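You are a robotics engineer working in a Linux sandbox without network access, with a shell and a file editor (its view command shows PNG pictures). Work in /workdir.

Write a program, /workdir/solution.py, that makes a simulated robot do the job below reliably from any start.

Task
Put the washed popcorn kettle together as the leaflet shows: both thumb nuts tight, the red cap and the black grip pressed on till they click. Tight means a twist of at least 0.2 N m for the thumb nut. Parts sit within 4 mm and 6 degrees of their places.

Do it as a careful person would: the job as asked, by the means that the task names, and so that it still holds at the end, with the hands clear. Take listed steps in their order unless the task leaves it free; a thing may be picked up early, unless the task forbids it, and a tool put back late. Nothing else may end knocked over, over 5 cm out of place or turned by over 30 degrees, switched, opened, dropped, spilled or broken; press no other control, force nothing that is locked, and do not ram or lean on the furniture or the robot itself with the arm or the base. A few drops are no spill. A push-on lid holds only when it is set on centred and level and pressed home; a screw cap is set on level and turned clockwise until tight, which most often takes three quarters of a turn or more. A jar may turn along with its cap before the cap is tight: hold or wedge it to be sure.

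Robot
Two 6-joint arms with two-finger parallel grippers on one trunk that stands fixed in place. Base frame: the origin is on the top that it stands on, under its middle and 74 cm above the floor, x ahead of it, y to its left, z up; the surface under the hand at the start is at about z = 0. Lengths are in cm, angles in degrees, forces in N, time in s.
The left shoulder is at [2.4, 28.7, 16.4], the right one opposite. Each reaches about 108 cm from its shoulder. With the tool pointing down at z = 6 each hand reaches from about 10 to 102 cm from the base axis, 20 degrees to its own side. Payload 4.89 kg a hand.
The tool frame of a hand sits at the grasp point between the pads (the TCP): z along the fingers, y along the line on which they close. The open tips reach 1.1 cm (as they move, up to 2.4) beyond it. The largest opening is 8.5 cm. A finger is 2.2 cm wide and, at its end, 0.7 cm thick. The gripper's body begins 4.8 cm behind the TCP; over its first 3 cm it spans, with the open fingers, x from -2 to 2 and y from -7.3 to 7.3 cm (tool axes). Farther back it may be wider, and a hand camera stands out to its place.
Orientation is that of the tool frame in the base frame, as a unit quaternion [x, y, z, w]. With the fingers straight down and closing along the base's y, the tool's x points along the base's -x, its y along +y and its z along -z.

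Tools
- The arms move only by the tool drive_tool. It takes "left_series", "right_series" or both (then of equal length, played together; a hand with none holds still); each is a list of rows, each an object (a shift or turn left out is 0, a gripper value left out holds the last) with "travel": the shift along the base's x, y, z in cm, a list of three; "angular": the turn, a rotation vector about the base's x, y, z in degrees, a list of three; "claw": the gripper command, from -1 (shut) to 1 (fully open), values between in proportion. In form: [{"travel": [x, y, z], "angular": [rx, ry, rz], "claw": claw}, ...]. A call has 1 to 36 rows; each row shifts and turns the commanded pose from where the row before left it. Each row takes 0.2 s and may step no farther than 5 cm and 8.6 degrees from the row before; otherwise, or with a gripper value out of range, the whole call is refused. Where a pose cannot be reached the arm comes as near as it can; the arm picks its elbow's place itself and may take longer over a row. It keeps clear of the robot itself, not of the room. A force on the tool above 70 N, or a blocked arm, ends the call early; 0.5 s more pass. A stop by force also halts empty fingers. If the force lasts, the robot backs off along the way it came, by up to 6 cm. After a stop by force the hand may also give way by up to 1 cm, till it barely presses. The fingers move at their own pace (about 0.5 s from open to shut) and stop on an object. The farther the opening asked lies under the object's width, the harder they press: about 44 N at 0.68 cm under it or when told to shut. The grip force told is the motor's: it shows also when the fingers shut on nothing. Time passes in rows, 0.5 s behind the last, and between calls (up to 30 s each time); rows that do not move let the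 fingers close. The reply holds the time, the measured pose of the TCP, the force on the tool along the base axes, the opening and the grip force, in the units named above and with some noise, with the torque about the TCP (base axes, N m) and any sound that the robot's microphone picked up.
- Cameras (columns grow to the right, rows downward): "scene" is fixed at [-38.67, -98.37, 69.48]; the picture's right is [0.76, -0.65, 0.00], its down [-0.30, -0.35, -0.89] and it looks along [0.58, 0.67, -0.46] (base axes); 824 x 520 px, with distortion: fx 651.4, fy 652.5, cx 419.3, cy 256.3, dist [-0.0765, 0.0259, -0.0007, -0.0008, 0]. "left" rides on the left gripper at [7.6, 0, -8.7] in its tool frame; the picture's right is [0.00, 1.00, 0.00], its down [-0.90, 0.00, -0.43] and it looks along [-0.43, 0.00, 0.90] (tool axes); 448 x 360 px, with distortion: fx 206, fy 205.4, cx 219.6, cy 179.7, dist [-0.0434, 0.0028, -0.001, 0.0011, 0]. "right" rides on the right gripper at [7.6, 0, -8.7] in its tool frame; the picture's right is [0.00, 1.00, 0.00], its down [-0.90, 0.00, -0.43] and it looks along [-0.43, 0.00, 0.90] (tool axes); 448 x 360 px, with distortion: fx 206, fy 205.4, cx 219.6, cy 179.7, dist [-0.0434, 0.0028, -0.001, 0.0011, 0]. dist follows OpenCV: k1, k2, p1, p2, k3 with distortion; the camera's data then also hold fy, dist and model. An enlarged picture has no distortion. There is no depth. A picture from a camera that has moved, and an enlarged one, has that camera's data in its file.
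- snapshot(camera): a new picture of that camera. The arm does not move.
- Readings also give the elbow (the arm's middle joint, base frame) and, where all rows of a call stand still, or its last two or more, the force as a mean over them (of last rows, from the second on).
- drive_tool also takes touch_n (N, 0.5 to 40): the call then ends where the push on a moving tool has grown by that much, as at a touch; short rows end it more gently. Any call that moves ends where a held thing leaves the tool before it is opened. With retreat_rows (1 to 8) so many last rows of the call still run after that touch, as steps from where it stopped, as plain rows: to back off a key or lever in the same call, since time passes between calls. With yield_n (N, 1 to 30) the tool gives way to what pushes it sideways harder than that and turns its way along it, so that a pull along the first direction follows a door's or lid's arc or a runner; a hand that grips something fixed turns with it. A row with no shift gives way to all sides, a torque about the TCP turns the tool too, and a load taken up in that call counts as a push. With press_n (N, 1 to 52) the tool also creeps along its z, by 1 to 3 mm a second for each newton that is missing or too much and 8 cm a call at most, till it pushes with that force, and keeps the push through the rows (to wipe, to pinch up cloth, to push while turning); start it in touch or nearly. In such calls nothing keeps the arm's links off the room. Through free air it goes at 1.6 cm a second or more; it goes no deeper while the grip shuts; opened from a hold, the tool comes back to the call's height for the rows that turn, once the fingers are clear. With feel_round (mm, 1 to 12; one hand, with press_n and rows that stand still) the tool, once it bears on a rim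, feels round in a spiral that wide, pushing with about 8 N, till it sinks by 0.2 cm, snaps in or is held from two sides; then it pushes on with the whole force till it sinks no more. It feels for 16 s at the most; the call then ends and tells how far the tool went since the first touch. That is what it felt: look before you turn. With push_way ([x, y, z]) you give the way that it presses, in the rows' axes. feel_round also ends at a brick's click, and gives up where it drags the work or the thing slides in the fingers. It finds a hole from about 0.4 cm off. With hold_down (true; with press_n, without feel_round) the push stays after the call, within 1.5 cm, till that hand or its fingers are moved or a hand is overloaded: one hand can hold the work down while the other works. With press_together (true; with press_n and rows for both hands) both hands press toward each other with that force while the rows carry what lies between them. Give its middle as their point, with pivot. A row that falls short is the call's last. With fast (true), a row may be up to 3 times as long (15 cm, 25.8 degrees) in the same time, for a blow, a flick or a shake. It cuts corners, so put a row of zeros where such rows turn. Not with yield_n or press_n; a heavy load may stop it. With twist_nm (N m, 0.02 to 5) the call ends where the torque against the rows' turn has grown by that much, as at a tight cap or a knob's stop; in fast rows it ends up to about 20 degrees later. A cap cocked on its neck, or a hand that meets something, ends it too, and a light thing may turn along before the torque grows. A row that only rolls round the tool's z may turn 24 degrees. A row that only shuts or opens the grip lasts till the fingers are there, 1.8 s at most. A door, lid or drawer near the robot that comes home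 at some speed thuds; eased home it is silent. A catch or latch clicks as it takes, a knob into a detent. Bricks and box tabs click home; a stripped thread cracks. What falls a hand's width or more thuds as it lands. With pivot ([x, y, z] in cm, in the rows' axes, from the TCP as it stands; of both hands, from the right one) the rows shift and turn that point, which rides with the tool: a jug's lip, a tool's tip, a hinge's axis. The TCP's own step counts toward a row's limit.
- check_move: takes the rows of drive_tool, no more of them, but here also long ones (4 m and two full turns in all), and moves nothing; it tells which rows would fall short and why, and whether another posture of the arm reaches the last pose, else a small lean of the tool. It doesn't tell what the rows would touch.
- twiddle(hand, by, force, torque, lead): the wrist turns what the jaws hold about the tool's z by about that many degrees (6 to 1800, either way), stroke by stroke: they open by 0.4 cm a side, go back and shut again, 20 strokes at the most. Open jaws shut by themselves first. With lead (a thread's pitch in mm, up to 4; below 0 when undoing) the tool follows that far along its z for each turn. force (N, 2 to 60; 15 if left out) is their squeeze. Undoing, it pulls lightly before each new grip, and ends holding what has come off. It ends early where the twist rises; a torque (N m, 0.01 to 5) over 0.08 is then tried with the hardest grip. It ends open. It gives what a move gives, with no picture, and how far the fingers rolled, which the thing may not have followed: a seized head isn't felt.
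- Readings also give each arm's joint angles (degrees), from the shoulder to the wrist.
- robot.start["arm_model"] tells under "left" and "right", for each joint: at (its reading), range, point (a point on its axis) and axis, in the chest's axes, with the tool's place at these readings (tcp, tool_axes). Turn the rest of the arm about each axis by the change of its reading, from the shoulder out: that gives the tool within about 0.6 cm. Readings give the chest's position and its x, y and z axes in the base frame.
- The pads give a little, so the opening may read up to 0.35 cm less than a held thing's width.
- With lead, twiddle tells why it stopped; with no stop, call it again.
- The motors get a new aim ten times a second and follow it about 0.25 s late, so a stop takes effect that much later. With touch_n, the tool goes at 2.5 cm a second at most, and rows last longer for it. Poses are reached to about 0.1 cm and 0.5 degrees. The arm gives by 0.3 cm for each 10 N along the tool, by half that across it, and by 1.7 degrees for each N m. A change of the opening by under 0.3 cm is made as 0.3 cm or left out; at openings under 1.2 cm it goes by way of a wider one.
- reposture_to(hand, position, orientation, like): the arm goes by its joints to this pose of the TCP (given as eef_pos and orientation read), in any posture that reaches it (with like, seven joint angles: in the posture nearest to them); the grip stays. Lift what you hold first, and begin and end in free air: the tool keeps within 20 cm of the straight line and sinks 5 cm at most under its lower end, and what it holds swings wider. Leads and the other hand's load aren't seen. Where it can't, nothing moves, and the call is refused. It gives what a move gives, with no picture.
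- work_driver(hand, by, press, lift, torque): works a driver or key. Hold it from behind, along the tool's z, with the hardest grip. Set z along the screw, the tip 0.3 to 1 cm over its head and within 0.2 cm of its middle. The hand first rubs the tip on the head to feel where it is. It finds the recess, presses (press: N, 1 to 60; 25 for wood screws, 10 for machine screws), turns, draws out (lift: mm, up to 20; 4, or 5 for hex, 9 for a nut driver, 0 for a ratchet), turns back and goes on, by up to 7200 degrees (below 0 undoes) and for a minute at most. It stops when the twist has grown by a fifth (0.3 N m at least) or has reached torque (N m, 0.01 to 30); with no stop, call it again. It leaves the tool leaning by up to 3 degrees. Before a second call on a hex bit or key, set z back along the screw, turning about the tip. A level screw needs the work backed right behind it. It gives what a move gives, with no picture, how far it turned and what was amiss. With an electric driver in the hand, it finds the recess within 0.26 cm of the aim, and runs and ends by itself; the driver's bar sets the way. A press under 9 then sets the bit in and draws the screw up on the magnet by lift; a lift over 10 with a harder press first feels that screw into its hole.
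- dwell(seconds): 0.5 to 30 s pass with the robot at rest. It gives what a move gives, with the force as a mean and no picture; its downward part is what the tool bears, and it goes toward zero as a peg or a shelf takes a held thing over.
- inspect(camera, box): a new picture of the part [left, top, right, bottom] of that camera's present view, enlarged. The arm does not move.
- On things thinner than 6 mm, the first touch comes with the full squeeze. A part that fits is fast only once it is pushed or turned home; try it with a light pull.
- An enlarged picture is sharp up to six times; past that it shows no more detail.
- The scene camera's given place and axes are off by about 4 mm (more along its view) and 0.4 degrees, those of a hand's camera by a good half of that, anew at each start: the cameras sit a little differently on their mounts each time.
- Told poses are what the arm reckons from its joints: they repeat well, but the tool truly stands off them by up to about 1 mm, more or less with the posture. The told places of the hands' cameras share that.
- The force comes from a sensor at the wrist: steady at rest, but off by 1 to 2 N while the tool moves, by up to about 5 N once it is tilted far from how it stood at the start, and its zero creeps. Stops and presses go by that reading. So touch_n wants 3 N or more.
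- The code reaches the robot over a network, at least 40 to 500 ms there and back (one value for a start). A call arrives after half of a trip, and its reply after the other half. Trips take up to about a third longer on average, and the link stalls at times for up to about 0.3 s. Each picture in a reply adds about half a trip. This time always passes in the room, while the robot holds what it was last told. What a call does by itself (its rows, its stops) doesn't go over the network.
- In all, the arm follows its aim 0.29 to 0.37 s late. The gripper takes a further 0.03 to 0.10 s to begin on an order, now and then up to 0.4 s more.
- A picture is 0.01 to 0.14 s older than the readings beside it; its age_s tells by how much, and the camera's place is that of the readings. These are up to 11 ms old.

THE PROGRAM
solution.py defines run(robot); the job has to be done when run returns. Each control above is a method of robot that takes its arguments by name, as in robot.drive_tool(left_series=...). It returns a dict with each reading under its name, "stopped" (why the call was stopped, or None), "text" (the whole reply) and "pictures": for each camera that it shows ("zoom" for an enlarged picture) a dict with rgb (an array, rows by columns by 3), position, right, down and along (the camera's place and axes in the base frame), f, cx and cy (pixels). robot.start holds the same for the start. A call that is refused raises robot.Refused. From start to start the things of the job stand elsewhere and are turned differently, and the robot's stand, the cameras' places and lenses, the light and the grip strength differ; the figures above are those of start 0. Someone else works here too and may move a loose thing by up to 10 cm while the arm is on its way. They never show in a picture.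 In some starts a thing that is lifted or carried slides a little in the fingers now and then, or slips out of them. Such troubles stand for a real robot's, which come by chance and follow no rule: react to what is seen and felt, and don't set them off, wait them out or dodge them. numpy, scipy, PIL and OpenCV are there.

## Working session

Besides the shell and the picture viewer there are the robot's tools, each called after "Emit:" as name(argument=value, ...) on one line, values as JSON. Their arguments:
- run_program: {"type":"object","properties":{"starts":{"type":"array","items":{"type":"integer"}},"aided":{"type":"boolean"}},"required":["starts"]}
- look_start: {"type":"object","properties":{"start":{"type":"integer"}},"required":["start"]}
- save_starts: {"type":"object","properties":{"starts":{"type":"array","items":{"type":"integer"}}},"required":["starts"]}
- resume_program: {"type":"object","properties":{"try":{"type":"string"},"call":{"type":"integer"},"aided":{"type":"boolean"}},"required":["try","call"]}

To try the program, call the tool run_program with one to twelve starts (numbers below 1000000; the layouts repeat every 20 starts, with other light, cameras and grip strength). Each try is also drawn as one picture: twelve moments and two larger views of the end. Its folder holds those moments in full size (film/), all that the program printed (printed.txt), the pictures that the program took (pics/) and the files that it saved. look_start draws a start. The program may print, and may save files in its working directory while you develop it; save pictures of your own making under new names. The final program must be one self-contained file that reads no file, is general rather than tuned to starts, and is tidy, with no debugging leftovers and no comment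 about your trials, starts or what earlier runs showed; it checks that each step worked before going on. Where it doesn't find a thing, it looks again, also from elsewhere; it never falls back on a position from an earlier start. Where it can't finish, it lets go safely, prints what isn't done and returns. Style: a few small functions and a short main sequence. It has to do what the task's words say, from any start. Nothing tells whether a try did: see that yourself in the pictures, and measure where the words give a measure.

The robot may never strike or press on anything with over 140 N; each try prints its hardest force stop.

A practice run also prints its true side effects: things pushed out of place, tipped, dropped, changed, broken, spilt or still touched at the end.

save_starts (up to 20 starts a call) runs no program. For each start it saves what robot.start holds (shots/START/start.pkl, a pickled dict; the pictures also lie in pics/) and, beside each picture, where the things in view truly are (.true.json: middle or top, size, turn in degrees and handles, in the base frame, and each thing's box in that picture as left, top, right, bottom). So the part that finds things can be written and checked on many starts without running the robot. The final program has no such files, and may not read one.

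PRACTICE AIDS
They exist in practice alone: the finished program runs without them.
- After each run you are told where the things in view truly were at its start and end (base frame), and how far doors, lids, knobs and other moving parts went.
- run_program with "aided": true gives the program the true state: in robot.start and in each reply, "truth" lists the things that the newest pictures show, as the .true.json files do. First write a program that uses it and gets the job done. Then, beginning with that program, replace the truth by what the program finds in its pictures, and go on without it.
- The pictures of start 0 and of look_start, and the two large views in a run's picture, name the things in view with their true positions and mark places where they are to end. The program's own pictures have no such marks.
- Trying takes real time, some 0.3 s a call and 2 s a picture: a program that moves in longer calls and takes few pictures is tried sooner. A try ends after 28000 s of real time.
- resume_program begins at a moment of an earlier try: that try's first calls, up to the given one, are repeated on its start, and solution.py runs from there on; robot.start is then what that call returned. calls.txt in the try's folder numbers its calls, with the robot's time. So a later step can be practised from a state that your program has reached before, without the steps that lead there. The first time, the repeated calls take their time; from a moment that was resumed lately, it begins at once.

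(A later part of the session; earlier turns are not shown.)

```bash
cd /workdir && cat src/h_hands.py src/i_steps.py
```

```text
# ---------------------------------------------------------------- taking, carrying and setting down

FREE = (0.3, 0.3, 0.3, 3, 3, 3)     # the play of a held thing's pose
HOPS = sorted((np.array([0.12 * (i + j / 2), 0.104 * j, 0]) for i in range(-2, 3) for j in range(-2, 3)), key=norm)[:19]


@dataclass
class Seat:
    """Where a thing is to rest, with the heights above that at which it meets something that it must slip over or into."""
    place: np.ndarray
    entries: tuple = ()
    guide: np.ndarray = None        # the pose of what it meets first, if that may stand off the place

    @property
    def rise(self):
        return max(self.entries, default=1) + 4

    def places(self, kind):
        return np.array([self.place @ flat(yaw=yaw) for yaw in range(0, 360, kind.period or 15)])


def holds(arm, kind):
    return max(kind.width - 0.5, kind.width / 2) < arm.opening < kind.width + 0.35


def open_for(kind):
    return kind.width + 1.6


def tip_height(kind, tools):
    """How low the fingertips come at each tool pose, open or shut on a thing of this kind."""
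    corners = np.vstack([oblong(1.1, opening / 2 + 0.7, fingertip(opening)) for opening in (kind.width, open_for(kind))])
    return (tools[:, 2, :3] @ corners.T).min(1) + tools[:, 2, 3]


def placings(arm, thing, hold, seat):
    """The poses at its seat that an arm, so holding a thing, is free to give it; best first."""
    places = seat.places(thing.kind)
    places = places[tip_height(thing.kind, places @ inv(hold)) > -0.2]
    tools = places @ inv(hold)
    cost = strain(arm, [tools, raised(tools, seat.rise), backed(tools, HOVER)], thing.kind.width + 1, [thing])
    return places[np.argsort(cost)[:np.isfinite(cost).sum()]]


def grasp_options(room, thing, frame, seat):
    """Arms and tool poses that take a thing lying at this pose and can bring it to the seat."""
    kind, tools = thing.kind, frame @ thing.kind.grasps
    at_seat = np.min([np.where(tip_height(kind, there) > 0.05, lean(there), np.inf) for there in seat.places(kind)[:, None] @ kind.grasps], 0)
    fine = (tip_height(kind, tools) > 0.05) & (at_seat < 1.5) & (lean(tools) < 0.6)
    return list(islice(choices(room, tools[fine], open_for(kind), [thing], (at_seat + 0.2 * tip_height(kind, tools))[fine],
                               lambda arm, tool: len(placings(arm, thing, inv(tool) @ frame, seat))), 3))


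def open_spots(room, thing):
    """A few other spots on the table that are far from all other things and near to this one."""
    spots = grid(((26, -50), (53, 33)), 2).reshape(-1, 3)
    others = np.vstack([apply(other.pose, other.kind.cloud) for other in room.things if other is not thing])
    way = norm(spots - thing.pose[:3, 3], axis=1)
    merit = np.minimum(cKDTree(others[:, :2]).query(spots[:, :2])[0], 14) - np.where(way > 4, 0.05 * way, np.inf)
    for _ in range(4):
        best = spots[merit.argmax()]
        merit[norm(spots - best, axis=1) < 10] = -np.inf
        yield best


def moves(room, thing, seat):
    """Options for taking a thing, each with where it is to go.

    First comes its seat, then a way of lying on the open table from which it can go to its seat, then any other.
    """
    kind, second_best = thing.kind, []
    stagings = [flat(*spot, yaw) @ centred(kind, rest) for rest in kind.rests if lowest(kind, rest) < 0.5
                for spot in open_spots(room, thing) for yaw in ([0] if turns_freely(kind, rest) else range(0, 360, 45))]
    for goal in [seat, *map(Seat, stagings)]:
        options = [(*option, goal) for option in grasp_options(room, thing, thing.pose, goal)]
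        if options and (goal is seat or grasp_options(room, thing, goal.place, seat)):
            yield from options
        else:
            second_best += options
    yield from second_best


def passing_over(options, count):
    """The same options, with the first so many put last."""
    first = list(islice(options, count))
    yield from options
    yield from first


def close_on(arm, thing, tool):
    """Go in, shut the fingers on a thing and see how it lies in them; tells whether they have it."""
    if not arm.move(tool, touch_n=8):
        return False
    arm.settle(tool)
    arm.jaws(0)
    outline, pictures = thing.kind.outline, [arm.picture(widened(thing.pose, thing.kind.cloud, 0.4))]
    frame, found = fit(outline, pictures, thing.pose, (0.2, 0.2, 0, 0, 0, 3))
    if found > 0.4 and holds(arm, thing.kind):
        arm.part, arm.hold, arm.seen = thing, inv(arm.tool) @ frame, inv(arm.tool) @ fit(outline, pictures, frame, FREE)[0]
    return arm.part is thing


def take(thing, options):
    """Pick a thing up by the first of these options that there is a way to; gives the arm and where it is to go."""
    kind, before = thing.kind, thing.pose
    arm, planned, goal = approach(options, open_for(kind))
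    if not look_closely(arm, thing):
        thing.pose = None
        raise Trouble("it is not where it was seen")
    if on_table(thing):
        thing.home = thing.pose
    if norm((thing.pose - before)[:3, 2]) + abs((thing.pose - before)[2, 3]) > 0.35:
        raise Trouble("it lies otherwise than it seemed")
    alike = kind.grasps[np.isclose(kind.grasps[:, 2], (inv(before) @ planned)[2]).all(1)]
    tool = min(thing.pose @ alike, key=lambda other: norm(step_between(planned, other)))
    arm.move(backed(tool, HOVER))
    if not close_on(arm, thing, tool):
        arm.jaws(open_for(kind))
        arm.move(backed(arm.aim, HOVER), pace=1.5)
        raise Trouble("the fingers did not get it")
    if not arm.move(raised(arm.aim, 3 if on_table(thing) else 17 - thing.pose[2, 3]), pace=1.5):
        raise Trouble("it could not be lifted")
    return arm, goal


def has_slid(arm):
    """Look whether the held thing has moved in the fingers, and if so note how it lies in them now."""
    kind, before = arm.part.kind, arm.tool @ arm.seen
    picture = arm.picture(widened(before, kind.cloud, 0.4))
    now, found = fit(kind.outline, [picture], before, FREE)
    if found < 0.6:
        picture = arm.picture(widened(before, kind.cloud, 3))
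        starts = [arm.tool @ pose((0, 0, 1.5), (0, angle, 0)) @ flat(z=-1.5) @ arm.seen for angle in range(-20, 21, 4)]
        now, found = fit(kind.outline, [picture], slide(kind.outline, picture, starts, 3, 0.12, arm.tool[:3, ::2].T), FREE)
    if found < 0.6 or not holds(arm, kind):
        raise Trouble("it has slid too far in the fingers")
    moved = norm(picture.project(apply(now, kind.cloud)) - picture.project(apply(before, kind.cloud)), axis=1)
    if np.median(moved) < 0.06 * picture.pixels_per_cm(middle_of(kind, now)):
        return False
    arm.hold, arm.seen = inv(arm.tool) @ now @ inv(arm.seen) @ arm.hold, inv(arm.tool) @ now
    return True


def sink(arm, height):
    """Go straight down to a height, pushing lightly for as long as that helps; tells how far above it the tool stays."""
    for touch in (4, 6, 6, 6, 6):
        before = arm.tool[2, 3]
        if arm.move(raised(arm.aim, height - arm.aim[2, 3]), pace=0.25, touch_n=touch) or before - arm.tool[2, 3] < 0.03:
            break
    return arm.tool[2, 3] - height


def thread(arm, tool, entry):
    """Get past an entry above this tool pose, hopping sideways where it is held up; gives the hop that did it."""
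    held_up = not arm.move(raised(tool, entry + 0.5), touch_n=5)
    for hop in HOPS:
        if not holds(arm, arm.part.kind):
            break
        if held_up:
            arm.move(raised(arm.aim, 0.5))
        arm.settle(raised(shifted(tool, hop), arm.aim[2, 3] - tool[2, 3]))
        held_up = sink(arm, tool[2, 3] + max(entry - 0.7, 0.25)) > 0.12
        if not held_up:
            return hop
    return None


def lower(arm, place, seat):
    """Lower the held thing onto the table, or through its entries till it bears on its seat; tells whether it got there."""
    tool = place @ inv(arm.hold)
    if not seat.entries:
        arm.move(raised(tool, 0.1), pace=0.25, touch_n=5)
        return True
    aside = np.zeros(3) if seat.guide is None else (seat.guide - place)[:3, 3] * (1, 1, 0)
    for entry in seat.entries:
        hop = thread(arm, shifted(tool, aside), entry)
        if hop is None:
            return False
        tool, aside = shifted(tool, hop), np.zeros(3)
    return 0.2 < sink(arm, tool[2, 3] - 0.6) < 1.6 and holds(arm, arm.part.kind)


def release(arm, place):
    thing, arm.part = arm.part, None
    thing.pose = place
    if on_table(thing):
        thing.home = place
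    arm.jaws(thing.kind.width + 1)
    arm.move(backed(arm.aim, HOVER), pace=1.5)


def hover(arm, seat):
    """Bring the held thing over its seat; gives the pose that it is to have there."""
    for place in placings(arm, arm.part, arm.hold, seat)[:4]:
        with suppress(NoWay):
            arm.travel(raised(place, seat.rise) @ inv(arm.hold), place @ inv(arm.hold))
            return place
    raise Trouble("there is no way to its seat")


def set_down(arm, seat):
    """Put the held thing on its seat and let go; if it slips out on the last bit, it may well be there too."""
    for _ in range(7):
        place = hover(arm, seat)
        level = arm.aim[2, 3]
        if not has_slid(arm):
            if lower(arm, place, seat) or not holds(arm, arm.part.kind):
                return release(arm, seat.place)
            arm.move(raised(arm.aim, level - arm.aim[2, 3]), pace=1.5)
    raise Trouble("it does not go onto its seat")


def put_back(arm):
    """Set what a hand still holds down where it came from; if it has dropped out, it counts as lost near the hand."""
    thing = arm.part
    for leeway in (0, 1, 3):
        with suppress(Trouble):
            if holds(arm, thing.kind):
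                place = raised(hover(arm, Seat(raised(thing.home, leeway))), -leeway)
                lower(arm, place, Seat(place))
                return release(arm, place)
    if holds(arm, thing.kind):
        raise Trouble(f"the {thing.kind.name} can't be put back")
    arm.part, thing.pose, thing.home = None, None, arm.tool


# ---------------------------------------------------------------- the steps

def mark_on(room, thing, kind=None, at=(0, 0)):
    """The pose on the table's level of a thing, or of a feature of it, from a close look."""
    mark = Thing(kind or thing.kind, thing.pose @ flat(*at))
    if not sight(room, mark):
        if on_table(mark):
            thing.pose = None
        raise Trouble(f"the {mark.kind.name} is not to be seen")
    return flat(*mark.pose[:2, 3], 0, yaw_of(mark.pose))


def between(left, right):
    """The level pose midway between two marks, with its y toward the first."""
    across = left[:2, 3] - right[:2, 3]
    return flat(*(left + right)[:2, 3] / 2, 0, np.degrees(np.arctan2(-across[0], across[1])))


def confirm(room, thing):
    """See that a thing sits where it was set."""
    place = thing.pose
    if not sight(room, thing):
        thing.pose = None
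        raise Trouble("it is not on its seat")
    if apart(thing.pose, place) > 0.35 or (thing.kind.period > 90 and abs(yaw_of(inv(place) @ thing.pose)) > 4):
        raise Trouble("it sits askew")


def recover(room):
    """Empty the hands, and find again what is lost, looking first where it was last."""
    for arm in room.arms:
        if arm.part:
            put_back(arm)
    for thing in room.things:
        if thing.pose is None:
            find(room, [thing], sorted(OVERVIEWS[:6], key=lambda view: apart(view[1], thing.home)) + OVERVIEWS[6:])


def fit_on(room, thing, find_seat):
    """Bring a thing to its seat; try again after a trouble, and in another way after two."""
    room.heard, troubles = "", 0
    for _ in range(14):
        try:
            seat = find_seat() if on_table(thing) else Seat(thing.home)
            set_down(*take(thing, passing_over(moves(room, thing, seat), troubles // 2)))
            if not on_table(thing):
                return confirm(room, thing)
            troubles = 0
        except Trouble as trouble:
            print(f"{thing.kind.name}: {trouble}")
            troubles += 1
            recover(room)
    raise Trouble(f"the {thing.kind.name} could not be fitted")


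def screw_down(room, nut):
    """Turn a nut that sits on its stud's thread till the twist has risen; tells whether it is down and tight."""
    tools = nut.pose @ grasps(NUT.width, 0.4, tilts=(0,))
    arm, tool = approach(choices(room, tools, open_for(NUT), [nut]), open_for(NUT))
    stop = ""
    if arm.move(tool, touch_n=8):
        arm.settle(tool)
        stops = (arm.read(room.robot.twiddle(hand=arm.side, by=1800, force=15, torque=0.3, lead=1)) for _ in range(5))
        stop = next(filter(None, stops), "")
        nut.pose = raised(nut.pose, max(arm.tool[2, 3] - tool[2, 3], NUT_HOME - nut.pose[2, 3]))
    arm.aim = arm.tool
    arm.jaws(open_for(NUT))
    arm.move(backed(arm.aim, HOVER), pace=1.5)
    return "torque asked for" in stop and nut.pose[2, 3] < NUT_HOME + 0.25


def press_home(room, thing):
    """Press on a thing's top with shut fingertips, harder and harder; tells whether it has clicked."""
    top = apply(thing.pose, thing.kind.cloud)[:, 2].max() + fingertip(0)
    tools = np.array([pointing((*thing.pose[:2, 3], top), yaw) for yaw in range(0, 360, 30)])
    arm, tool = approach(choices(room, tools, 0, [thing]), 0)
    arm.settle(raised(tool, 1.5))
    if sink(arm, top - 1) > 0.2:
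        for force in range(16, 53, 4):
            if "snap" not in room.heard:
                arm.drive([STILL] * 8, press_n=force)
    arm.aim = arm.tool
    arm.move(raised(arm.aim, HOVER), pace=0.7)
    return "snap" in room.heard


def fasten(room, thing, action):
    if not any(action(room, thing) for _ in range(3)):
        raise Trouble(f"the {thing.kind.name} could not be fastened")


def steps_for(room):
    """The things that the survey must know, and the leaflet's steps: each a part, how to find its seat, and how to fasten it."""
    shell, leaflet, pot, bar, *lids, stirrer, grip, gear = room.expect(SHELL, LEAFLET, POT, BAR, LID, LID, STIRRER, GRIP, GEAR)
    nuts, (cap, bush), spacers = room.expect(NUT, NUT), room.expect(CAP, BUSH), room.expect(SPACER, SPACER)

    def stud(at):
        return mark_on(room, shell, STUD, at)

    def shaft():
        return mark_on(room, stirrer, SHAFT)

    def lid_seat(yaw):
        return Seat(between(*[mark_on(room, nut) for nut in nuts]) @ flat(z=9.7, yaw=yaw), (0.9,))

    return (shell, leaflet, bar), [
        (pot, lambda: Seat(raised(mark_on(room, shell), 2.2), (6.8, 4.8)), None),
        (stirrer, lambda: Seat(raised(mark_on(room, pot), 2.5), (7.9, 2.3)), None),
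        *[(spacer, lambda at=at: Seat(raised(stud(at), 9.0), (3.3,)), None) for spacer, at in zip(spacers, STUDS)],
        (bar, lambda: Seat(raised(between(*map(stud, STUDS)), 10.6), (4.5, 1.72), guide=shaft()), None),
        *[(nut, lambda at=at: Seat(raised(stud(at), NUT_HOME + 0.58), (0.64,)), screw_down) for nut, at in zip(nuts, STUDS)],
        *[(lid, lambda yaw=yaw: lid_seat(yaw), None) for lid, yaw in zip(lids, (0, 180))],
        (bush, lambda: Seat(raised(shaft(), 11.1), (4.0,)), None),
        (gear, lambda: Seat(raised(shaft(), 12.5), (2.6,)), None),
        (grip, lambda: Seat(raised(mark_on(room, shell, HANDLE_PEG, PEG), 6.9), (2.13,)), press_home),
        (cap, lambda: Seat(raised(shaft(), 14.25), (0.85,)), press_home)]


def stand_clear(room):
    """Set down what is still held, and take both hands away."""
    for arm in sorted(room.arms, key=lambda arm: arm.parked):
        with suppress(Trouble, room.robot.Refused):
            if arm.part:
                put_back(arm)
            arm.travel(arm.park)


def run(robot):
    room = Room(robot)
    landmarks, steps = steps_for(room)
    try:
        survey(room, *landmarks)
        while steps:
            thing, find_seat, action = steps[0]
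            fit_on(room, thing, find_seat)
            if action:
                fasten(room, thing, action)
            steps.pop(0)
        print("The kettle is put together.")
    except (Trouble, robot.Refused) as trouble:
        print(f"Stopped: {trouble}. Not done: {', '.join(step[0].kind.name for step in steps)}.")
    stand_clear(room)
```

```bash
cd /workdir && cat src/c_vision.py src/e_finding.py
```

```text
# ---------------------------------------------------------------- pictures

WOOD, GREY, BRASS, RED = range(4)


def ramp(value, zero, one):
    return np.clip((value - zero) / (one - zero), 0, 1)


def chroma_of(rgb):
    """For each pixel: how warm its colour is (red over blue), and how much it leans to green."""
    r, g, b = np.log(cv2.GaussianBlur(rgb.astype(np.float32), (0, 0), 0.6) + 4).transpose(2, 0, 1)
    return np.dstack([r - b, 2 * g - r - b])


def wood_in(rgb):
    """The chroma of the warmer part of a picture of the table."""
    chroma = chroma_of(rgb[:len(rgb) // 2]).reshape(-1, 2)
    return np.median(chroma[chroma[:, 0] > np.percentile(chroma[:, 0], 95) - 0.25], 0)


def tints_of(chroma):
    """From the chroma less the table's: how much each pixel looks like wood, a colourless thing, brass and red plastic."""
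    warmth, green = chroma[..., 0], chroma[..., 1]
    brass, red = ramp(green, 0.1, 0.24) * ramp(warmth, -0.6, -0.4), ramp(green, -0.2, -0.4)
    grey = ramp(warmth, -0.22, -0.45) * (1 - brass - red)
    return np.dstack([1 - grey - brass - red, grey, brass, red]).astype(np.float32)


def sample(image, uv):
    count = uv.size // 2
    table = np.zeros((count // 256 + 1, 256, 2), np.float32)
    table.reshape(-1, 2)[:count] = np.clip(uv.reshape(-1, 2), -9, 9999)
    values = cv2.remap(image, table, None, cv2.INTER_LINEAR).reshape(-1, *image.shape[2:])
    return values[:count].reshape(uv.shape[:-1] + image.shape[2:])


def told_pose(camera):
    return np.vstack([np.column_stack([camera[key] for key in ("right", "down", "along", "position")]), (0, 0, 0, 1)])


class Picture:
    """A picture with its camera's pose, its edges and tints, and the part of it that nothing hides."""

    def __init__(self, data, camera, wood):
        self.data, self.pose = data, camera
        smooth = cv2.GaussianBlur(data["rgb"].astype(np.float32), (0, 0), 1.0)
        gx, gy = (cv2.Sobel(smooth, cv2.CV_32F, dx, 1 - dx, scale=1 / 8) for dx in (1, 0))
        gx, gy = (np.dstack([g.mean(2), 1.5 * (g[..., 0] - g[..., 2]), g[..., 0] - g[..., 1]]) for g in (gx, gy))
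        edges = np.dstack([(gx * gx - gy * gy).sum(2), 2 * (gx * gy).sum(2), (gx * gx + gy * gy).sum(2)])
        self.edges = edges / max(np.median(edges[..., 2]), 0.2)     # in units of the grain
        self.chroma = chroma_of(data["rgb"]) - wood
        self.tints = tints_of(self.chroma)
        self.clear = np.ones(smooth.shape[:2], np.float32)

    def hide(self, points):
        """Leave out what lies behind the hull of these points."""
        uv = self.project(points)
        uv = uv[np.abs(uv).max(1) < 2e4]
        if len(uv) > 2:
            cv2.fillConvexPoly(self.clear, cv2.convexHull(uv.astype(np.int32)), 0)

    def project(self, points, nudge=np.eye(4)):
        local = apply(inv(self.pose @ nudge), points)
        x, y = (local[..., i] / np.maximum(local[..., 2], 1e-3) for i in (0, 1))
        data = self.data
        if "dist" in data:
            k1, k2, p1, p2, k3 = data["dist"]
            r = np.minimum(x * x + y * y, 4)
            x, y = x * k + 2 * p1 * x * y + p2 * (r + 2 * x * x), y * k + p1 * (r + 2 * y * y) + 2 * p2 * x * y
        return np.stack([data["cx"] + data["f"] * x, data["cy"] + data.get("fy", data["f"]) * y], -1)

    def tint_at(self, tint, points, unseen):
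        uv = self.project(points)
        shown = sample(self.clear, uv)
        return sample(self.tints, uv)[..., tint] * shown + unseen * (1 - shown)

    def pixels_per_cm(self, point):
        return self.data["f"] / max(apply(inv(self.pose), point)[2], 1.0)


# ---------------------------------------------------------------- outlines (lists of short strokes) and fitting them

def ring(radius, z, at=(0, 0), span=(0, 360)):
    angle = np.radians(np.linspace(*span, int(np.clip(radius * 40, 36, 90)), endpoint=False))
    out = np.column_stack([np.cos(angle), np.sin(angle), 0 * angle])
    points = np.array([*at, z]) + radius * out
    return np.stack([points, points + 0.01 * np.cross(UP, out)], 1)


def line(start, end, spacing=0.15):
    start, way = np.array(start, float), np.subtract(end, start)
    points = start + np.linspace(0.08, 0.92, int(np.clip(norm(way) / spacing, 4, 40)))[:, None] * way
    return np.stack([points, points + 0.01 * way / norm(way)], 1)


def loop(corners, spacing=0.15):
    return np.vstack([line(a, b, spacing) for a, b in zip(corners, np.roll(corners, 1, 0))])


def turned(eye, profile, at=(0, 0)):
    """The outline, seen from the eye, of a round thing whose profile (radius, height) runs out, up and back in."""
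    profile, sight = np.array(profile, float), eye[:2] - at
    faces = np.diff(profile, axis=0)[:, ::-1] * (1, -1)
    faces /= norm(faces, axis=1, keepdims=True)
    strokes = [np.zeros((0, 2, 3))]
    for i, (radius, z) in enumerate(profile):
        beside = faces[max(i - 1, 0):i + 1]
        sharp = beside[0] @ beside[1] < 0.85 if len(beside) == 2 else beside[0, 0] == 0
        if radius and sharp:
            rim = ring(radius, z, at)
            across = (rim[:, 0, :2] - at) @ sight / radius - radius
            strokes.append(rim[(beside[:, :1] * across + beside[:, 1:] * (eye[2] - z) > 0.1 * norm(eye - (*at, z))).any(0)])
    for (out, up), low, high in zip(faces, profile, profile[1:]):
        graze = (low[0] - up / max(out, 1e-6) * (eye[2] - low[1])) / max(norm(sight), 1e-6)
        if abs(graze) < 0.95 and high[1] - low[1] > 0.3 and norm(sight) > 0.15 * abs(eye[2] - high[1]):
            for angle in np.arctan2(sight[1], sight[0]) + np.arccos(graze) * np.array([1, -1]):
                strokes.append(line(*[(at[0] + r * np.cos(angle), at[1] + r * np.sin(angle), z) for r, z in (low, high)]))
    return np.vstack(strokes)


class Trace:
    """The strokes of an outline that one picture shows, with their normals in the picture."""

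    def __init__(self, picture, outline, frame):
        strokes = np.vstack(outline(apply(inv(frame), picture.pose[:3, 3])))
        uv = picture.project(apply(frame, strokes))
        shown = sample(picture.clear, uv[:, 0]) > 0.99
        along = uv[shown, 1] - uv[shown, 0]
        self.picture, self.points, self.uv, self.share = picture, strokes[shown, 0], uv[shown, 0], shown.mean()
        self.normal = along[:, ::-1] * [1, -1] / np.maximum(norm(along, axis=1, keepdims=True), 1e-9)
        self.scale = picture.pixels_per_cm(apply(frame, self.points.mean(0))) if shown.any() else 1.0

    def offset(self, frame, nudge=np.eye(4)):
        return ((self.picture.project(apply(frame, self.points), nudge) - self.uv) * self.normal).sum(1)

    def across(self, edges, uv):
        """How much more the colour changes across each stroke than along it, at that stroke's row of pixels."""
        edges, (nx, ny) = sample(edges, uv), self.normal.T[..., None]
        return np.maximum((nx * nx - ny * ny) * edges[..., 0] + 2 * nx * ny * edges[..., 1], 0)

    def nearest_edges(self, blur):
        """For each stroke: how far along its normal (pixels) the picture has an edge, and how surely."""
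        steps = np.arange(-np.ceil(3 * blur) - 1, np.ceil(3 * blur) + 2)
        strength = np.sqrt(self.across(self.picture.edges, self.uv[:, None] + steps[:, None] * self.normal[:, None]))
        before, here, after = strength[:, :-2], strength[:, 1:-1], strength[:, 2:]
        peak = (here > before) & (here >= after)
        where = steps[1:-1] + peak * 0.5 * (after - before) / np.maximum(2 * here - before - after, 1e-6)
        weight = peak * here ** 4 / (here ** 4 + 36) * np.exp(-0.5 * (where / blur) ** 2)
        return (weight ** 2 * where).sum(1) / ((weight ** 2).sum(1) + 1e-9), weight.max(1)


def slide(outline, picture, frames, reach, step, axes=((1, 0, 0), (0, 1, 0))):
    """Of these poses, each shifted within reach along two axes, the one that lays the outline best on the edges."""
    marks = np.arange(-reach, reach + step / 2, step)
    shifts = np.stack(np.meshgrid(marks, marks), -1).reshape(-1, 2) @ np.array(axes, float)
    traces = [Trace(picture, outline, frame) for frame in frames]
    edges = cv2.GaussianBlur(picture.edges / (picture.edges[..., 2:] + 8), (0, 0), max(0.35 * step * traces[0].scale, 0.3))
    support = np.array([trace.across(edges, picture.project(apply(frame, trace.points)[:, None] + shifts)).sum(0)
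                        / (len(trace.points) + 20) for frame, trace in zip(frames, traces)])
    frame, shift = np.unravel_index(support.argmax(), support.shape)
    return shifted(frames[frame], shifts[shift])


def lens_change(values):
    """A camera's correction: three shifts, three turns and a change of focal length in per cent."""
    return pose(values[:3], values[3:6]) @ np.diag([1, 1, 1 + values[6] / 100, 1])


def fit(outline, pictures, frame, play, blurs=(0.12, 0.06, 0.025), camera_play=np.zeros(7)):
    """Move a pose, within its play (three shifts, three turns), till its outline lies on the pictures' edges.

    With camera_play the pictures' camera is corrected too. Returns the pose and the share of the outline found.
    """
    play = np.concatenate([play, camera_play]).astype(float)
    free = np.flatnonzero(play)
    moved, found = np.zeros(13), 0.0
    for blur in np.repeat(blurs, 3):
        traces = [trace for trace in (Trace(picture, outline, frame) for picture in pictures) if len(trace.points) > 3]
        if not traces:
            return frame, 0.0
        matrix, target, sure = np.diag(play[free] ** -2), -moved[free] * play[free] ** -2, []
        nudges = [(stepped(frame, p[:3], p[3:6]), lens_change(p[6:])) for p in np.eye(13)[free] * 0.01]
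        for trace in traces:
            width = max(blur * trace.scale, 1.2)
            where, weight = trace.nearest_edges(width)
            slope = np.column_stack([trace.offset(*nudged) / 0.01 for nudged in nudges])
            matrix += (slope.T * weight) @ slope / (2 * width) ** 2
            target += (slope.T * weight) @ where / (2 * width) ** 2
            sure.append(weight)
        step = np.zeros(13)
        step[free] = np.linalg.solve(matrix, target)
        moved += step
        frame = stepped(frame, step[:3], step[3:6])
        for picture in pictures:
            picture.pose = picture.pose @ lens_change(step[6:])
        found = np.mean(np.concatenate(sure) > 0.3)
    return frame, found


# ---------------------------------------------------------------- finding things in a picture

TABLE = ((-6, -76), (76, 66))       # the part of the top that is searched


def middle_of(kind, frame):
    points = apply(frame, kind.cloud)
    return (points.min(0) + points.max(0)) / 2


def lowest(kind, frame):
    return apply(frame, kind.cloud)[:, 2].min()


def centred(kind, rest):
    return shifted(rest, -middle_of(kind, rest) * (1, 1, 0))


def turns_freely(kind, frame):
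    """Whether a turn about the vertical leaves the thing as it is."""
    return not kind.period and abs(frame[2, 2]) > 0.99


def grid(area, step):
    return np.stack(np.meshgrid(*[np.arange(*span, step) for span in np.transpose(area)], 0, indexing="ij"), -1)[:, :, 0]


def stencil(shape, whole, step):
    """A filter that gives the mean within a level shape, less the mean on the free table just round it."""
    size, band = int(np.abs(whole).max() / step) + 7, 1.4 / step
    within = np.zeros((2 * size + 1, 2 * size + 1), np.float32)
    shrink = 1 - np.minimum(0.3 / np.maximum(norm(shape, axis=1, keepdims=True), 0.1), 1)
    for share in (1, 0.8, 0.6, 0.4):
        within[tuple(np.round(shape * shrink * share / step + size).astype(int).T)] = 1
    hulls = [cv2.convexHull(np.round(points[:, ::-1] / step + size).astype(np.int32)) for points in (shape, whole)]
    near, away = [cv2.distanceTransform(cv2.fillConvexPoly(np.ones(within.shape, np.uint8), hull, 0), cv2.DIST_L2, 5) for hull in hulls]
    around = (away > 0.4 * band) & (near <= band)
    return within / within.sum() - around / around.sum(dtype=np.float32)


def guesses(kind, picture):
    """Spots on the table (level poses) where the picture has the kind's tint in its shape, best first."""
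    rest = centred(kind, kind.rests[0])
    points, level = apply(rest, kind.cloud), apply(rest, (0, 0, kind.level))[2]
    size = norm(points[:, :2], axis=1).max()
    step = np.clip(size / 25, 0.25, 0.7)
    places = grid(TABLE, step)
    tinted = picture.tint_at(kind.tint, places + level * UP, 0.4)
    sway = 0.5 if turns_freely(kind, rest) else min(kind.sway, (kind.period or 360) / 2)
    yaws = np.arange(-sway, sway, np.clip(np.degrees(2.5 * step / size), 5, 20))
    shapes = [apply(flat(yaw=yaw), points)[:, :2] for yaw in yaws]
    scores = np.array([cv2.filter2D(tinted, -1, stencil(shape[np.abs(points[:, 2] - level) < 2.2], shape, step)) for shape in shapes])
    yaws, scores = yaws[scores.argmax(0)], scores.max(0)
    while scores.max() > 0.5:
        spot = np.unravel_index(scores.argmax(), scores.shape)
        yield flat(*places[spot], yaws[spot])
        scores[norm(places - places[spot], axis=2) < size + 0.5] = 0


def refine(kind, picture, frame, reach, sway):
    """Fit a resting thing's pose within this reach and sway; also tells what share of its outline is seen."""
    middle = middle_of(kind, frame)
    size = norm(apply(frame, kind.cloud)[:, :2] - middle[:2], axis=1).max()
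    step = max(1.5 / picture.pixels_per_cm(middle), reach / 14)
    turn = 1e-6 if turns_freely(kind, frame) else 12 if size > 3 else min(sway, (kind.period or 360) / 2)
    turns = np.arange(0, turn, min(np.degrees(2 * step / size), 3 if kind.period else 8))
    starts = [flat(*middle, yaw) @ pose(-middle) @ frame for yaw in np.unique([turns, -turns])]
    rough = slide(kind.outline, picture, starts, reach, step)
    frame, found = fit(kind.outline, [picture], rough, (0.3, 0.3, 0, 0, 0, 6), np.geomspace(min(step, size / 10), 0.025, 3))
    return frame, found * min(Trace(picture, kind.outline, frame).share / kind.shown, 1)


def identify(kind, picture, spot, reach, expected=()):
    """In which of its ways a thing lies at about this spot: its pose, and the share of its outline that is seen."""
    fits = [refine(kind, picture, frame, reach, 45) for frame in expected]
    if len(kind.rests) > len(fits):
        fits += [refine(kind, picture, spot @ centred(kind, rest), reach, 180) for rest in kind.rests]
    evidence = [(found - 0.5) * len(Trace(picture, kind.outline, frame).points) for frame, found in fits]
    return fits[np.argmax([1.2 * evidence[0], *evidence[1:]])]


def table_edge(picture):
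    """How far the table's warm colour reaches to the left."""
    places = grid(((10, 35), (50, 80)), 0.5)
    warmth = np.median(sample(picture.chroma, picture.project(places))[..., 0], 0)
    return places[0, np.gradient(warmth).argmin(), 1]
```

```bash
cd /workdir && cat src/d_parts.py exp/log.py sumr.sh devr.py
```

```text
# ---------------------------------------------------------------- the parts (frames: on the axis, at the foot, z up)

def drum(radius, low, high, at=(0, 0)):
    """Points on an upright cylinder's wall."""
    return np.vstack([ring(radius, z, at)[::1 if radius > 3 else 3, 0] for z in np.linspace(low, high, int(high - low) + 2)])


def block(low, high, step=0.8):
    return np.stack(np.meshgrid(*[np.linspace(a, b, int((b - a) / step) + 2) for a, b in zip(low, high)]), -1).reshape(-1, 3)


def oblong(x, y, z):
    return [(x, y, z), (x, -y, z), (-x, -y, z), (-x, y, z)]


def post(eye, radius, top, length, at=(0, 0)):
    return np.vstack([ring(radius - 0.11, top, at), turned(eye, [(radius, top - length), (radius, top - 0.15)], at)])


def within_wall(strokes, eye, radius, rim):
    """Those strokes in a vessel that the eye sees over its rim."""
    points = strokes[:, 0]
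    return strokes[norm((points + (eye - points) * ((rim - points[:, 2:]) / (eye[2] - points[:, 2:])))[:, :2], axis=1) < radius]


def shell_marks(eye):
    """The rings on the shell's floor and its three posts."""
    floor = np.vstack([ring(radius + side, 2.21) for radius in (2.35, 4.35, 6.35) for side in (-0.125, 0.125)])
    return [within_wall(floor, eye, 8.1, 7), post(eye, 0.4, PEG_TOP, 1.8, PEG), *[post(eye, 0.3, STUD_TOP, 2.5, at) for at in STUDS]]


def shell_outline(eye):
    ears = [line((x, 8.5 * side, 9), (x, 11.4 * side, 9), 0.07) for x in (-1.2, 1.2) for side in (1, -1)]
    return [*shell_marks(eye), *ears, *[line((-8.8, y, 6.5), (-14, y, 6.5), 0.07) for y in (-1.1, 1.1)]]


def leaflet_outline(eye):
    return [apply(BOARD, strokes) for strokes in (line((0, -21, 0), (0, 21, 0)), *[line((0, y, 0), (0, y, 18)) for y in (-21, 21)])]


def pot_outline(eye):
    return [ring(8.0, 8.2), ring(7.7, 8.2), within_wall(post(eye, 0.4, 2.6, 1.8), eye, 7.6, 8.2)]


def stirrer_outline(eye):
    arms = [pose((0, 0, 0.33), (0, 0, yaw)) @ pose(turn=(0, 90, 0)) for yaw in (0, 90, 180, 270)]
    return [turned(eye, [(0.4, 3.6), (0.4, 9.7)]), turned(eye, [(0.9, 0.7), (0.9, 3.0), (0.4, 3.2)]),
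            *[apply(arm, turned(apply(inv(arm), eye), [(0.17, 1.2), (0.17, 6.8)])) for arm in arms]]


def shaft_outline(eye):
    """The square top of the stirrer's shaft."""
    corners = np.array(oblong(0.28, 0.28, 12.45))
    seen = [corner for corner in corners if (corner[:2] * (eye - corner)[:2] > 0).any()]
    return [loop(corners, 0.04), loop(oblong(0.16, 0.16, 12.6), 0.04), *[line(corner, corner - 1.1 * UP) for corner in seen]]


def bar_outline(eye):
    return [loop(oblong(1.5, 11.8, 0.5)), ring(0.47, 0.5), *[ring(0.36, 0.5, at) for at in STUDS]]


def lid_outline(eye):
    return [ring(8.2, 0.85, span=(-77, 78)), *[line((x, -7.9, 1.45), (x, 7.9, 1.45)) for x in (1.62, 1.84)],
            turned(eye, [(1.0, 1.6), (1.08, 2.65), (0.8, 3), (0, 3)], KNOB)]


def gear_outline(eye):
    face, mouth = (0.92, 1.6) if eye[2] > 0.46 else (0, 0)
    teeth = [apply(flat(yaw=15 * tooth + yaw), (radius, 0, face))
             for tooth in range(24) for radius, yaw in ((2.24, 0), (2.61, 3.5), (2.61, 11.5))]
    hub = [turned(eye, [(1.1, 0.92), (1.1, 1.6), (0, 1.6)])] if face else []
    return [loop(teeth, 1)[::2], *hub, loop(oblong(0.3, 0.3, mouth), 0.03)]


def nut_outline(eye):
    boss = [turned(eye, [(0.34, 0), (0.6, 0), (0.6, 0.6)])] if eye[2] < 0.6 else []
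    return [turned(eye, [(0, 0.6), (1.275, 0.6), (1.275, 1.5), (0.34, 1.5)]), *boss]


def lathed(*profile):
    return lambda eye: [turned(eye, profile)]


def grasps(width, low, tilts=range(-45, 46, 15), yaws=range(0, 360, 15), at=(0, 0), depth=0.0, reach=0.8):
    """Tool poses in a part's frame, with the pads on either side of an upright axis and down to the height low.

    With a depth the fingertips go that far past the axis; else a tilted pad's low corner is brought nearer to it by reach.
    """
    result = []
    for tilt in tilts:
        lean = np.sin(np.radians(tilt))
        aside = 0 if depth else reach * lean
        height = low + (depth * np.cos(np.radians(tilt)) if depth else (1.1 - abs(aside)) * abs(lean))
        result += [pointing((*at, height), yaw, tilt) @ flat(aside, 0, depth - fingertip(width)) for yaw in yaws]
    return np.array(result)


def all_round(width, low, height, tilts=range(-45, 46, 15)):
    """Grasps of a small round part from above and from below, with those by which it can be laid on its side and stood up."""
    slanted = grasps(width, 0.12, [tilt for tilt in tilts if abs(tilt) == 45], reach=min(width - 1.8, 0.8))
    upper = np.vstack([grasps(width, low, tilts), slanted])
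    return np.vstack([upper, lying(height, 180) @ upper, grasps(width, 1.25, (90, -90), depth=min(width / 2 - 0.3, 1.2))])


def lying(height, angle=90):
    return pose((0, 0, height), (0, -angle, 0))


@dataclass(eq=False)
class Kind:
    name: str
    outline: object                 # its strokes as seen from an eye, in its own frame
    pieces: list                    # points on its surface, for each convex piece of it
    level: float = 0.0              # the height at which its shape shows from above
    period: int = 0                 # it looks the same after this turn (0: it is round)
    width: float = 0.0              # between the pads
    grasps: np.ndarray = None
    tint: int = GREY
    rests: tuple = (np.eye(4),)     # the ways in which it can lie on a level top, from the usual one to the worst
    sway: float = 180.0             # how far it may be turned from facing the robot
    sure: float = 0.5               # the share of its outline that a close look must find
    shown: float = 0.5              # the share of its outline that a look should have in view

    def __post_init__(self):
        self.cloud = np.vstack(self.pieces)


@dataclass(eq=False)
class Thing:
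    kind: Kind
    pose: np.ndarray = None         # None while it is not found
    home: np.ndarray = None         # where it last lay on the table


STUDS, STUD_TOP, PEG, PEG_TOP, KNOB = ((0, 10.4), (0, -10.4)), 12.32, (-13.0, 0), 9.03, (4.8, 0)
NUT_HOME = 11.1                     # the height of the crossbar's top
STAND = np.vstack([drum(6, 0, 7.5, (-3, 0)), drum(4, 7, 11, (-3, 0)), block((-13, -5, 10), (8.5, 5, 14.5), 1.5),
                   apply(pose((-1, 0, 12), (0, -15, 0)), drum(3.5, 0, 86)[::7])])
BOARD = pose((-9.65, 0, 0), (0, 25, 0))
SHELL = Kind("shell", shell_outline,
             [drum(8.8, 0, 7), block((-14.3, -1.2, 5.7), (-8.5, 1.2, 6.5)), drum(0.4, 6.5, PEG_TOP, PEG),
              *[block((-1.2, y - 1.7, 6.5), (1.2, y + 1.7, 9)) for y in (-10, 10)], *[drum(0.3, 9, STUD_TOP, at) for at in STUDS]], 7, 360)
LEAFLET = Kind("leaflet", leaflet_outline, [apply(BOARD, block((0, -21, 0), (0, 21, 29.2), 1.2))], 0, 360, sway=30, shown=1)
REST = Kind("wooden rest", None, [block((-0.5, -7, 0), (0.5, 7, 1)), *[block((-3.5, y - 0.5, 0), (3.5, y + 0.5, 1.4)) for y in (-7, 7)]])
STUD = Kind("stud", lambda eye: [post(eye, 0.3, STUD_TOP, 1.1)], [drum(0.3, 11.2, STUD_TOP)], sure=0.7)
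HANDLE_PEG = Kind("peg", lambda eye: [post(eye, 0.4, PEG_TOP, 1.8)], [drum(0.4, 7.2, PEG_TOP)], sure=0.7)
SHAFT = Kind("shaft", shaft_outline, [drum(0.4, 11.5, 12.6)], period=90, sure=0.7)
POT = Kind("inner pot", pot_outline, [drum(8, 0, 8.2)], 8.2, 0, 0.3,
           np.vstack([flat(yaw=yaw) @ grasps(0.3, 6, (0,), (90, -90), (7.85, 0), 1) for yaw in range(0, 360, 15)]))
STIRRER = Kind("stirrer", stirrer_outline,
               [drum(0.4, 0, 12.5)[::5], *[block((-x, -y, 0.3), (x, y, 0.3), 0.4) for x, y in ((6.8, 0), (0, 6.8))]],
               0.3, 90, 0.8, grasps(0.8, 7.6, depth=1.2))
SPACER = Kind("spacer", lathed((0.35, 0), (0.9, 0), (0.9, 1.57), (0.35, 1.57)), [drum(0.9, 0, 1.6)],
              1, 0, 1.8, all_round(1.8, 0.25, 1.6), GREY, (np.eye(4), lying(0.9)))
BAR = Kind("crossbar", bar_outline, [block((-1.5, -11.8, 0), (1.5, 11.8, 0.5))], 0.5, 180, 3.0,
           np.vstack([grasps(3, -0.5, (-20, 0, 20), (90, -90), depth=0.75),
                      *[grasps(3, 0.1, (-20, 0, 20), (90, -90), (0, y)) for y in (0, 5, -5)]]),
           GREY, (flat(z=1.4), np.eye(4)))
NUT = Kind("thumb nut", nut_outline, [drum(0.6, 0, 0), drum(1.28, 0.6, 1.5)], 1, 0, 2.6, all_round(2.6, 0.4, 1.5),
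           BRASS, (np.eye(4), lying(0.4, 41.6), lying(1.28), lying(1.5, 180)))
LID = Kind("half lid", lid_outline,
           [np.vstack([ring(8.2, 0.7, span=(-78, 80))[::2, 0], block((1.7, -7.9, 0.6), (1.7, 7.9, 1.4))]), drum(1.1, 1, 3, KNOB)],
           0.9, 360, 2.15, grasps(2.15, 1.5, at=KNOB))
BUSH = Kind("shaft bush", lathed((0.46, 0), (0.89, 0), (0.89, 1.36), (0.46, 1.36)), [drum(0.9, 0, 1.4)],
            0.7, 0, 1.8, all_round(1.8, 0.25, 1.4), BRASS, (np.eye(4), lying(0.9)))
GEAR = Kind("drive gear", gear_outline, [drum(2.6, 0, 0.9), drum(1.1, 1, 1.6)], 0.7, 90, 5.1,
            all_round(5.1, 0.1, 0.92, range(-15, 46, 15)), GREY, (np.eye(4), lying(2.6), lying(1.6, 180)))
GRIP = Kind("black grip", lathed((0.45, 0), (1.06, 0), (1.09, 2.35), (1.38, 5), (1.28, 6.6), (0.78, 7), (0, 7)), [drum(1.3, 0, 7)],
            4, 0, 2.75, grasps(2.75, 4.7, (*range(-90, -15, 15), *range(90, 140, 15)), (-15, 0, 15, 165, 180, 195), depth=0.45),
            GREY, (lying(1.08, 86.4), flat(yaw=180) @ lying(1.08, 86.4)))
CAP = Kind("red cap", lathed((0.4, 0), (1, 0), (1, 1.51), (0.8, 1.7), (0, 1.7)), [drum(1, 0, 1.7)],
           0.9, 0, 2.0, all_round(2, 0.3, 1.7), RED, (np.eye(4), lying(1), lying(1.7, 180)))
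import pickle,time,traceback
np.set_printoptions(suppress=True,linewidth=200,precision=2)
def six(T): return np.concatenate([T[:3,3],Rotation.from_matrix(T[:3,:3]).as_rotvec(degrees=True)]).round(2)
TN={SHELL:'kettle shell',LEAFLET:'kettle leaflet',POT:'inner pot',STIRRER:'stirrer',SPACER:'spacer',BAR:'crossbar',NUT:'thumb nut',LID:'half lid',BUSH:'shaft bush',GEAR:'drive gear',GRIP:'handle grip',CAP:'shaft cap'}
class Spy:
    def __init__(s,robot): s.r=robot; s.start=robot.start; s.Refused=robot.Refused; s.n=0; s.t=0; s.truth=[]; s.last={}
    def __getattr__(s,name):
        def call(**k):
            s.n+=1; r=getattr(s.r,name)(**k); s.t=r.get('t',s.t)
            if r.get('truth'): s.truth=r['truth']
            if name=='check_move':
                if 'every row' not in r['text']: say('  check_move:',r['text'][:200])
                return r
            if 'right_force' in r: s.last=r
            if r.get('heard'): say('  HEARD',r['heard'])
            if r['stopped'] and 'as much as was asked' not in r['stopped']: say('  STOPPED',name,r['stopped'][:220])
            if name=='twiddle': say('  twiddle',r.get('fingers rolled'),r.get('strokes'),r[k['hand']+'_eef_pos'],r[k['hand']+'_force'])
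            if 'press_n' in k: a='left' if 'left_series' in k else 'right'; say('  press',k['press_n'],r[a+'_eef_pos'],r[a+'_force'],r[a+'_wrist_torque'])
            return r
        return call
SPY=None; RECS=[]; T0=time.time()
def say(*a): print('%3d %4.0f'%(SPY.n,SPY.t),*a)
def true_of(kind,frame):
    c=middle_of(kind,frame); T=[u for u in SPY.truth if u['name']==TN.get(kind)]
    if not T: return ''
    u=min(T,key=lambda u:norm(u['centre']-c)); return 'true-c %s yaw %s tilt %s'%((u['centre']-c).round(1),u['yaw'],u['tilt'])
def wrap_(name,after,before=None,cls=None):
    f=getattr(cls,name) if cls else globals()[name]
    def g(*a,**k):
        m=before(*a,**k) if before else None
        try: r=f(*a,**k)
        except Trouble as e: say('  !',name,type(e).__name__,e); raise
        if after: after(r,m,*a,**k)
        return r
    setattr(cls,name,g) if cls else globals().__setitem__(name,g)
def _pic(r,m,arm,around=None): r.n,r.tool,r.opening,r.wood,r.side=SPY.n,arm.tool,arm.opening,arm.wood,arm.side
wrap_('picture',_pic,cls=Arm)
def rec(tag,kind,p,frame,res,**k): RECS.append(dict(tag=tag,kind=kind.name,n=p.n,cam=p.pose,tool=p.tool,opening=p.opening,wood=p.wood,start=frame,frame=res[0],found=res[1],truth=SPY.truth,**k))
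def _refine(r,m,kind,p,frame,reach,sway):
    rec('refine',kind,p,frame,r,reach=reach); d=step_between(frame,r[0])
    say('   see',p.side[0],kind.name,'%.2f'%r[1],'at',six(r[0])[:3],'yaw %.1f tilt %.0f n %d'%(yaw_of(r[0]),tilt_of(r[0]),len(Trace(p,kind.outline,r[0]).points)),'d',d[0][:2],'%.1f'%d[1][2],true_of(kind,r[0]) if r[1]>.5 else '')
wrap_('refine',_refine)
KIND={k.outline:k for k in list(TN)}
def _fit(r,m,outline,pics,frame,play,*a,**k):
    if 'camera_play' in k: say('  calib %.2f'%r[1],six(r[0]))
    elif not a and outline in KIND:
        rec('free' if play is FREE else 'shut',KIND[outline],pics[0],frame,r); say('   free' if play is FREE else '   shut','%.2f'%r[1],'w',pics[0].opening,six(inv(frame)@r[0]))
wrap_('fit',_fit)
wrap_('calibrate',lambda r,m,arm,shell: say('  mount',arm.side,six(arm.mount),'%.4f'%np.linalg.det(arm.mount)))
wrap_('table_edge',lambda r,m,p: say('edge',r))
wrap_('travel',lambda r,m,arm,goal,*a: say('  travel',arm.side[0],goal[:3,3].round(),'lean %d'%(180-tilt_of(goal)),'%.0fs'%(SPY.t-m)) if SPY.t-m>9 else 0,lambda *a:SPY.t,cls=Arm)
wrap_('fit_on',None,lambda room,thing,f: say('=====',thing.kind.name,thing.pose[:2,3].round(1),'real %.0f'%(time.time()-T0)))
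def _take(r,m,thing,o):
    r,goal=r; say('  took',r.side,'lean %d/%d'%(180-tilt_of(r.tool),180-tilt_of(inv(r.hold))),'hold',six(r.hold)[:3],'w',r.opening)
    if not goal.entries: say('  >> STAGING',goal.place[:2,3],'tilt %.0f -> %.0f'%(tilt_of(thing.pose),tilt_of(goal.place)))
wrap_('take',_take)
wrap_('has_slid',lambda r,m,arm: say('  SLID' if r else '  firm',six(inv(m)@arm.hold) if r else '','w',arm.opening),lambda arm:arm.hold)
wrap_('sink',lambda r,m,arm,h: say('    sink %.2f'%r,arm.tool[:3,3],'F',SPY.last[arm.side+'_force'],'calls',SPY.n-m),lambda *a:SPY.n)
wrap_('thread',lambda r,m,arm,tool,e: say('  thread',e,'hop',r))
wrap_('lower',lambda r,m,arm,place,seat: say('  lower',r,'part-seat',(arm.tool@arm.hold-place)[:3,3]))
for n in ('screw_down','press_home','sight'): wrap_(n,lambda r,m,room,thing,n=n: say(' ',n,thing.kind.name,r) if n!='sight' or not r else 0)
for n in ('put_back','find'): wrap_(n,None,lambda *a,n=n: say('  >>',n))
_run=run
def run(robot):
    global SPY
    SPY=Spy(robot)
    try: _run(SPY)
    except Exception: traceback.print_exc()
    pickle.dump(RECS,open('recs.pkl','wb')); say('END real %.0f cpu %.0f'%(time.time()-T0,time.process_time()))
#!/bin/bash
# dev: short summary of a run's tries
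for d in runs/$1_start*; do echo "== ${d#runs/}: $(grep -c 'hop \[' $d/printed.txt) threads, $(grep -c SLID $d/printed.txt) slid, $(tail -1 $d/printed.txt)"; grep -E "^[a-zA-Z]|STOPPED|HEARD [^s]|check_move|STAGING|False|hop None" $d/printed.txt | grep -v "torque asked for" | cut -c1-${2:-130} | uniq -f2 | head -${3:-14}; done
"dev: recorded fits of a run"
exec(open('/workdir/devs.py').read())
KINDS={k.name:k for k in list(globals().values()) if isinstance(k,Kind)}
def recs(run):
    run='/workdir/runs/'+run
    calls=[int(l.split()[0]) for l in open(run+'/calls.txt') if l.split()[0].isdigit() and l.split()[-1] in('snapshot','inspect')]
    files=sorted([f for f in glob.glob(run+'/pics/*.png') if '/000_' not in f],key=lambda f:int(f.split('/')[-1].split('_')[0]))
    M=dict(zip(calls[-len(files):],files)); R=pickle.load(open(run+'/recs.pkl','rb'))
    off=0 if R[0]['n'] in M else min(M)-R[0]['n']
    for r in R: r['file']=M[r['n']+off][:-4]; r['run']=run.split('/')[-1]
    return R
def pic(r):
    p=Picture(load(r['file']),r['cam'],r['wood'])
    for b in finger_blocks(r['opening']): p.hide(apply(r['tool'],b))
    return p
def overlay(p,outline,frame,text='',gain=None,s=1):
    im=p.data['rgb'].astype(np.float32); im=(255*np.clip(im/(gain or max(np.percentile(im,99),40)),0,1)**.7).astype(np.uint8); im=cv2.resize(im,None,fx=s,fy=s).copy()
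    if frame is not None:
        t=Trace(p,outline,frame)
        if len(t.points):
            w,sure=t.nearest_edges(max(.015*t.scale,1.2))
            for uv,k in zip(t.uv,sure): cv2.circle(im,tuple(np.round((uv+.5)*s-.5).astype(int)),1,(0,255,0) if k>.3 else (255,0,0),-1)
    cv2.putText(im,text,(3,14),0,.45,(255,255,0)); return im
def sheet(ims,cols=4,out='/tmp/m.png'):
    ims=ims+[np.zeros_like(ims[0])]*(-len(ims)%cols)
    cv2.imwrite(out,np.vstack([np.hstack(ims[i:i+cols]) for i in range(0,len(ims),cols)])[...,::-1])
def show(rs,cols=4): sheet([overlay(pic(r),KINDS[r['kind']].outline,r['frame'],'%s %d %s %.2f'%(r['run'],r['n'],r['tag'],r['found'])) for r in rs],cols)
```

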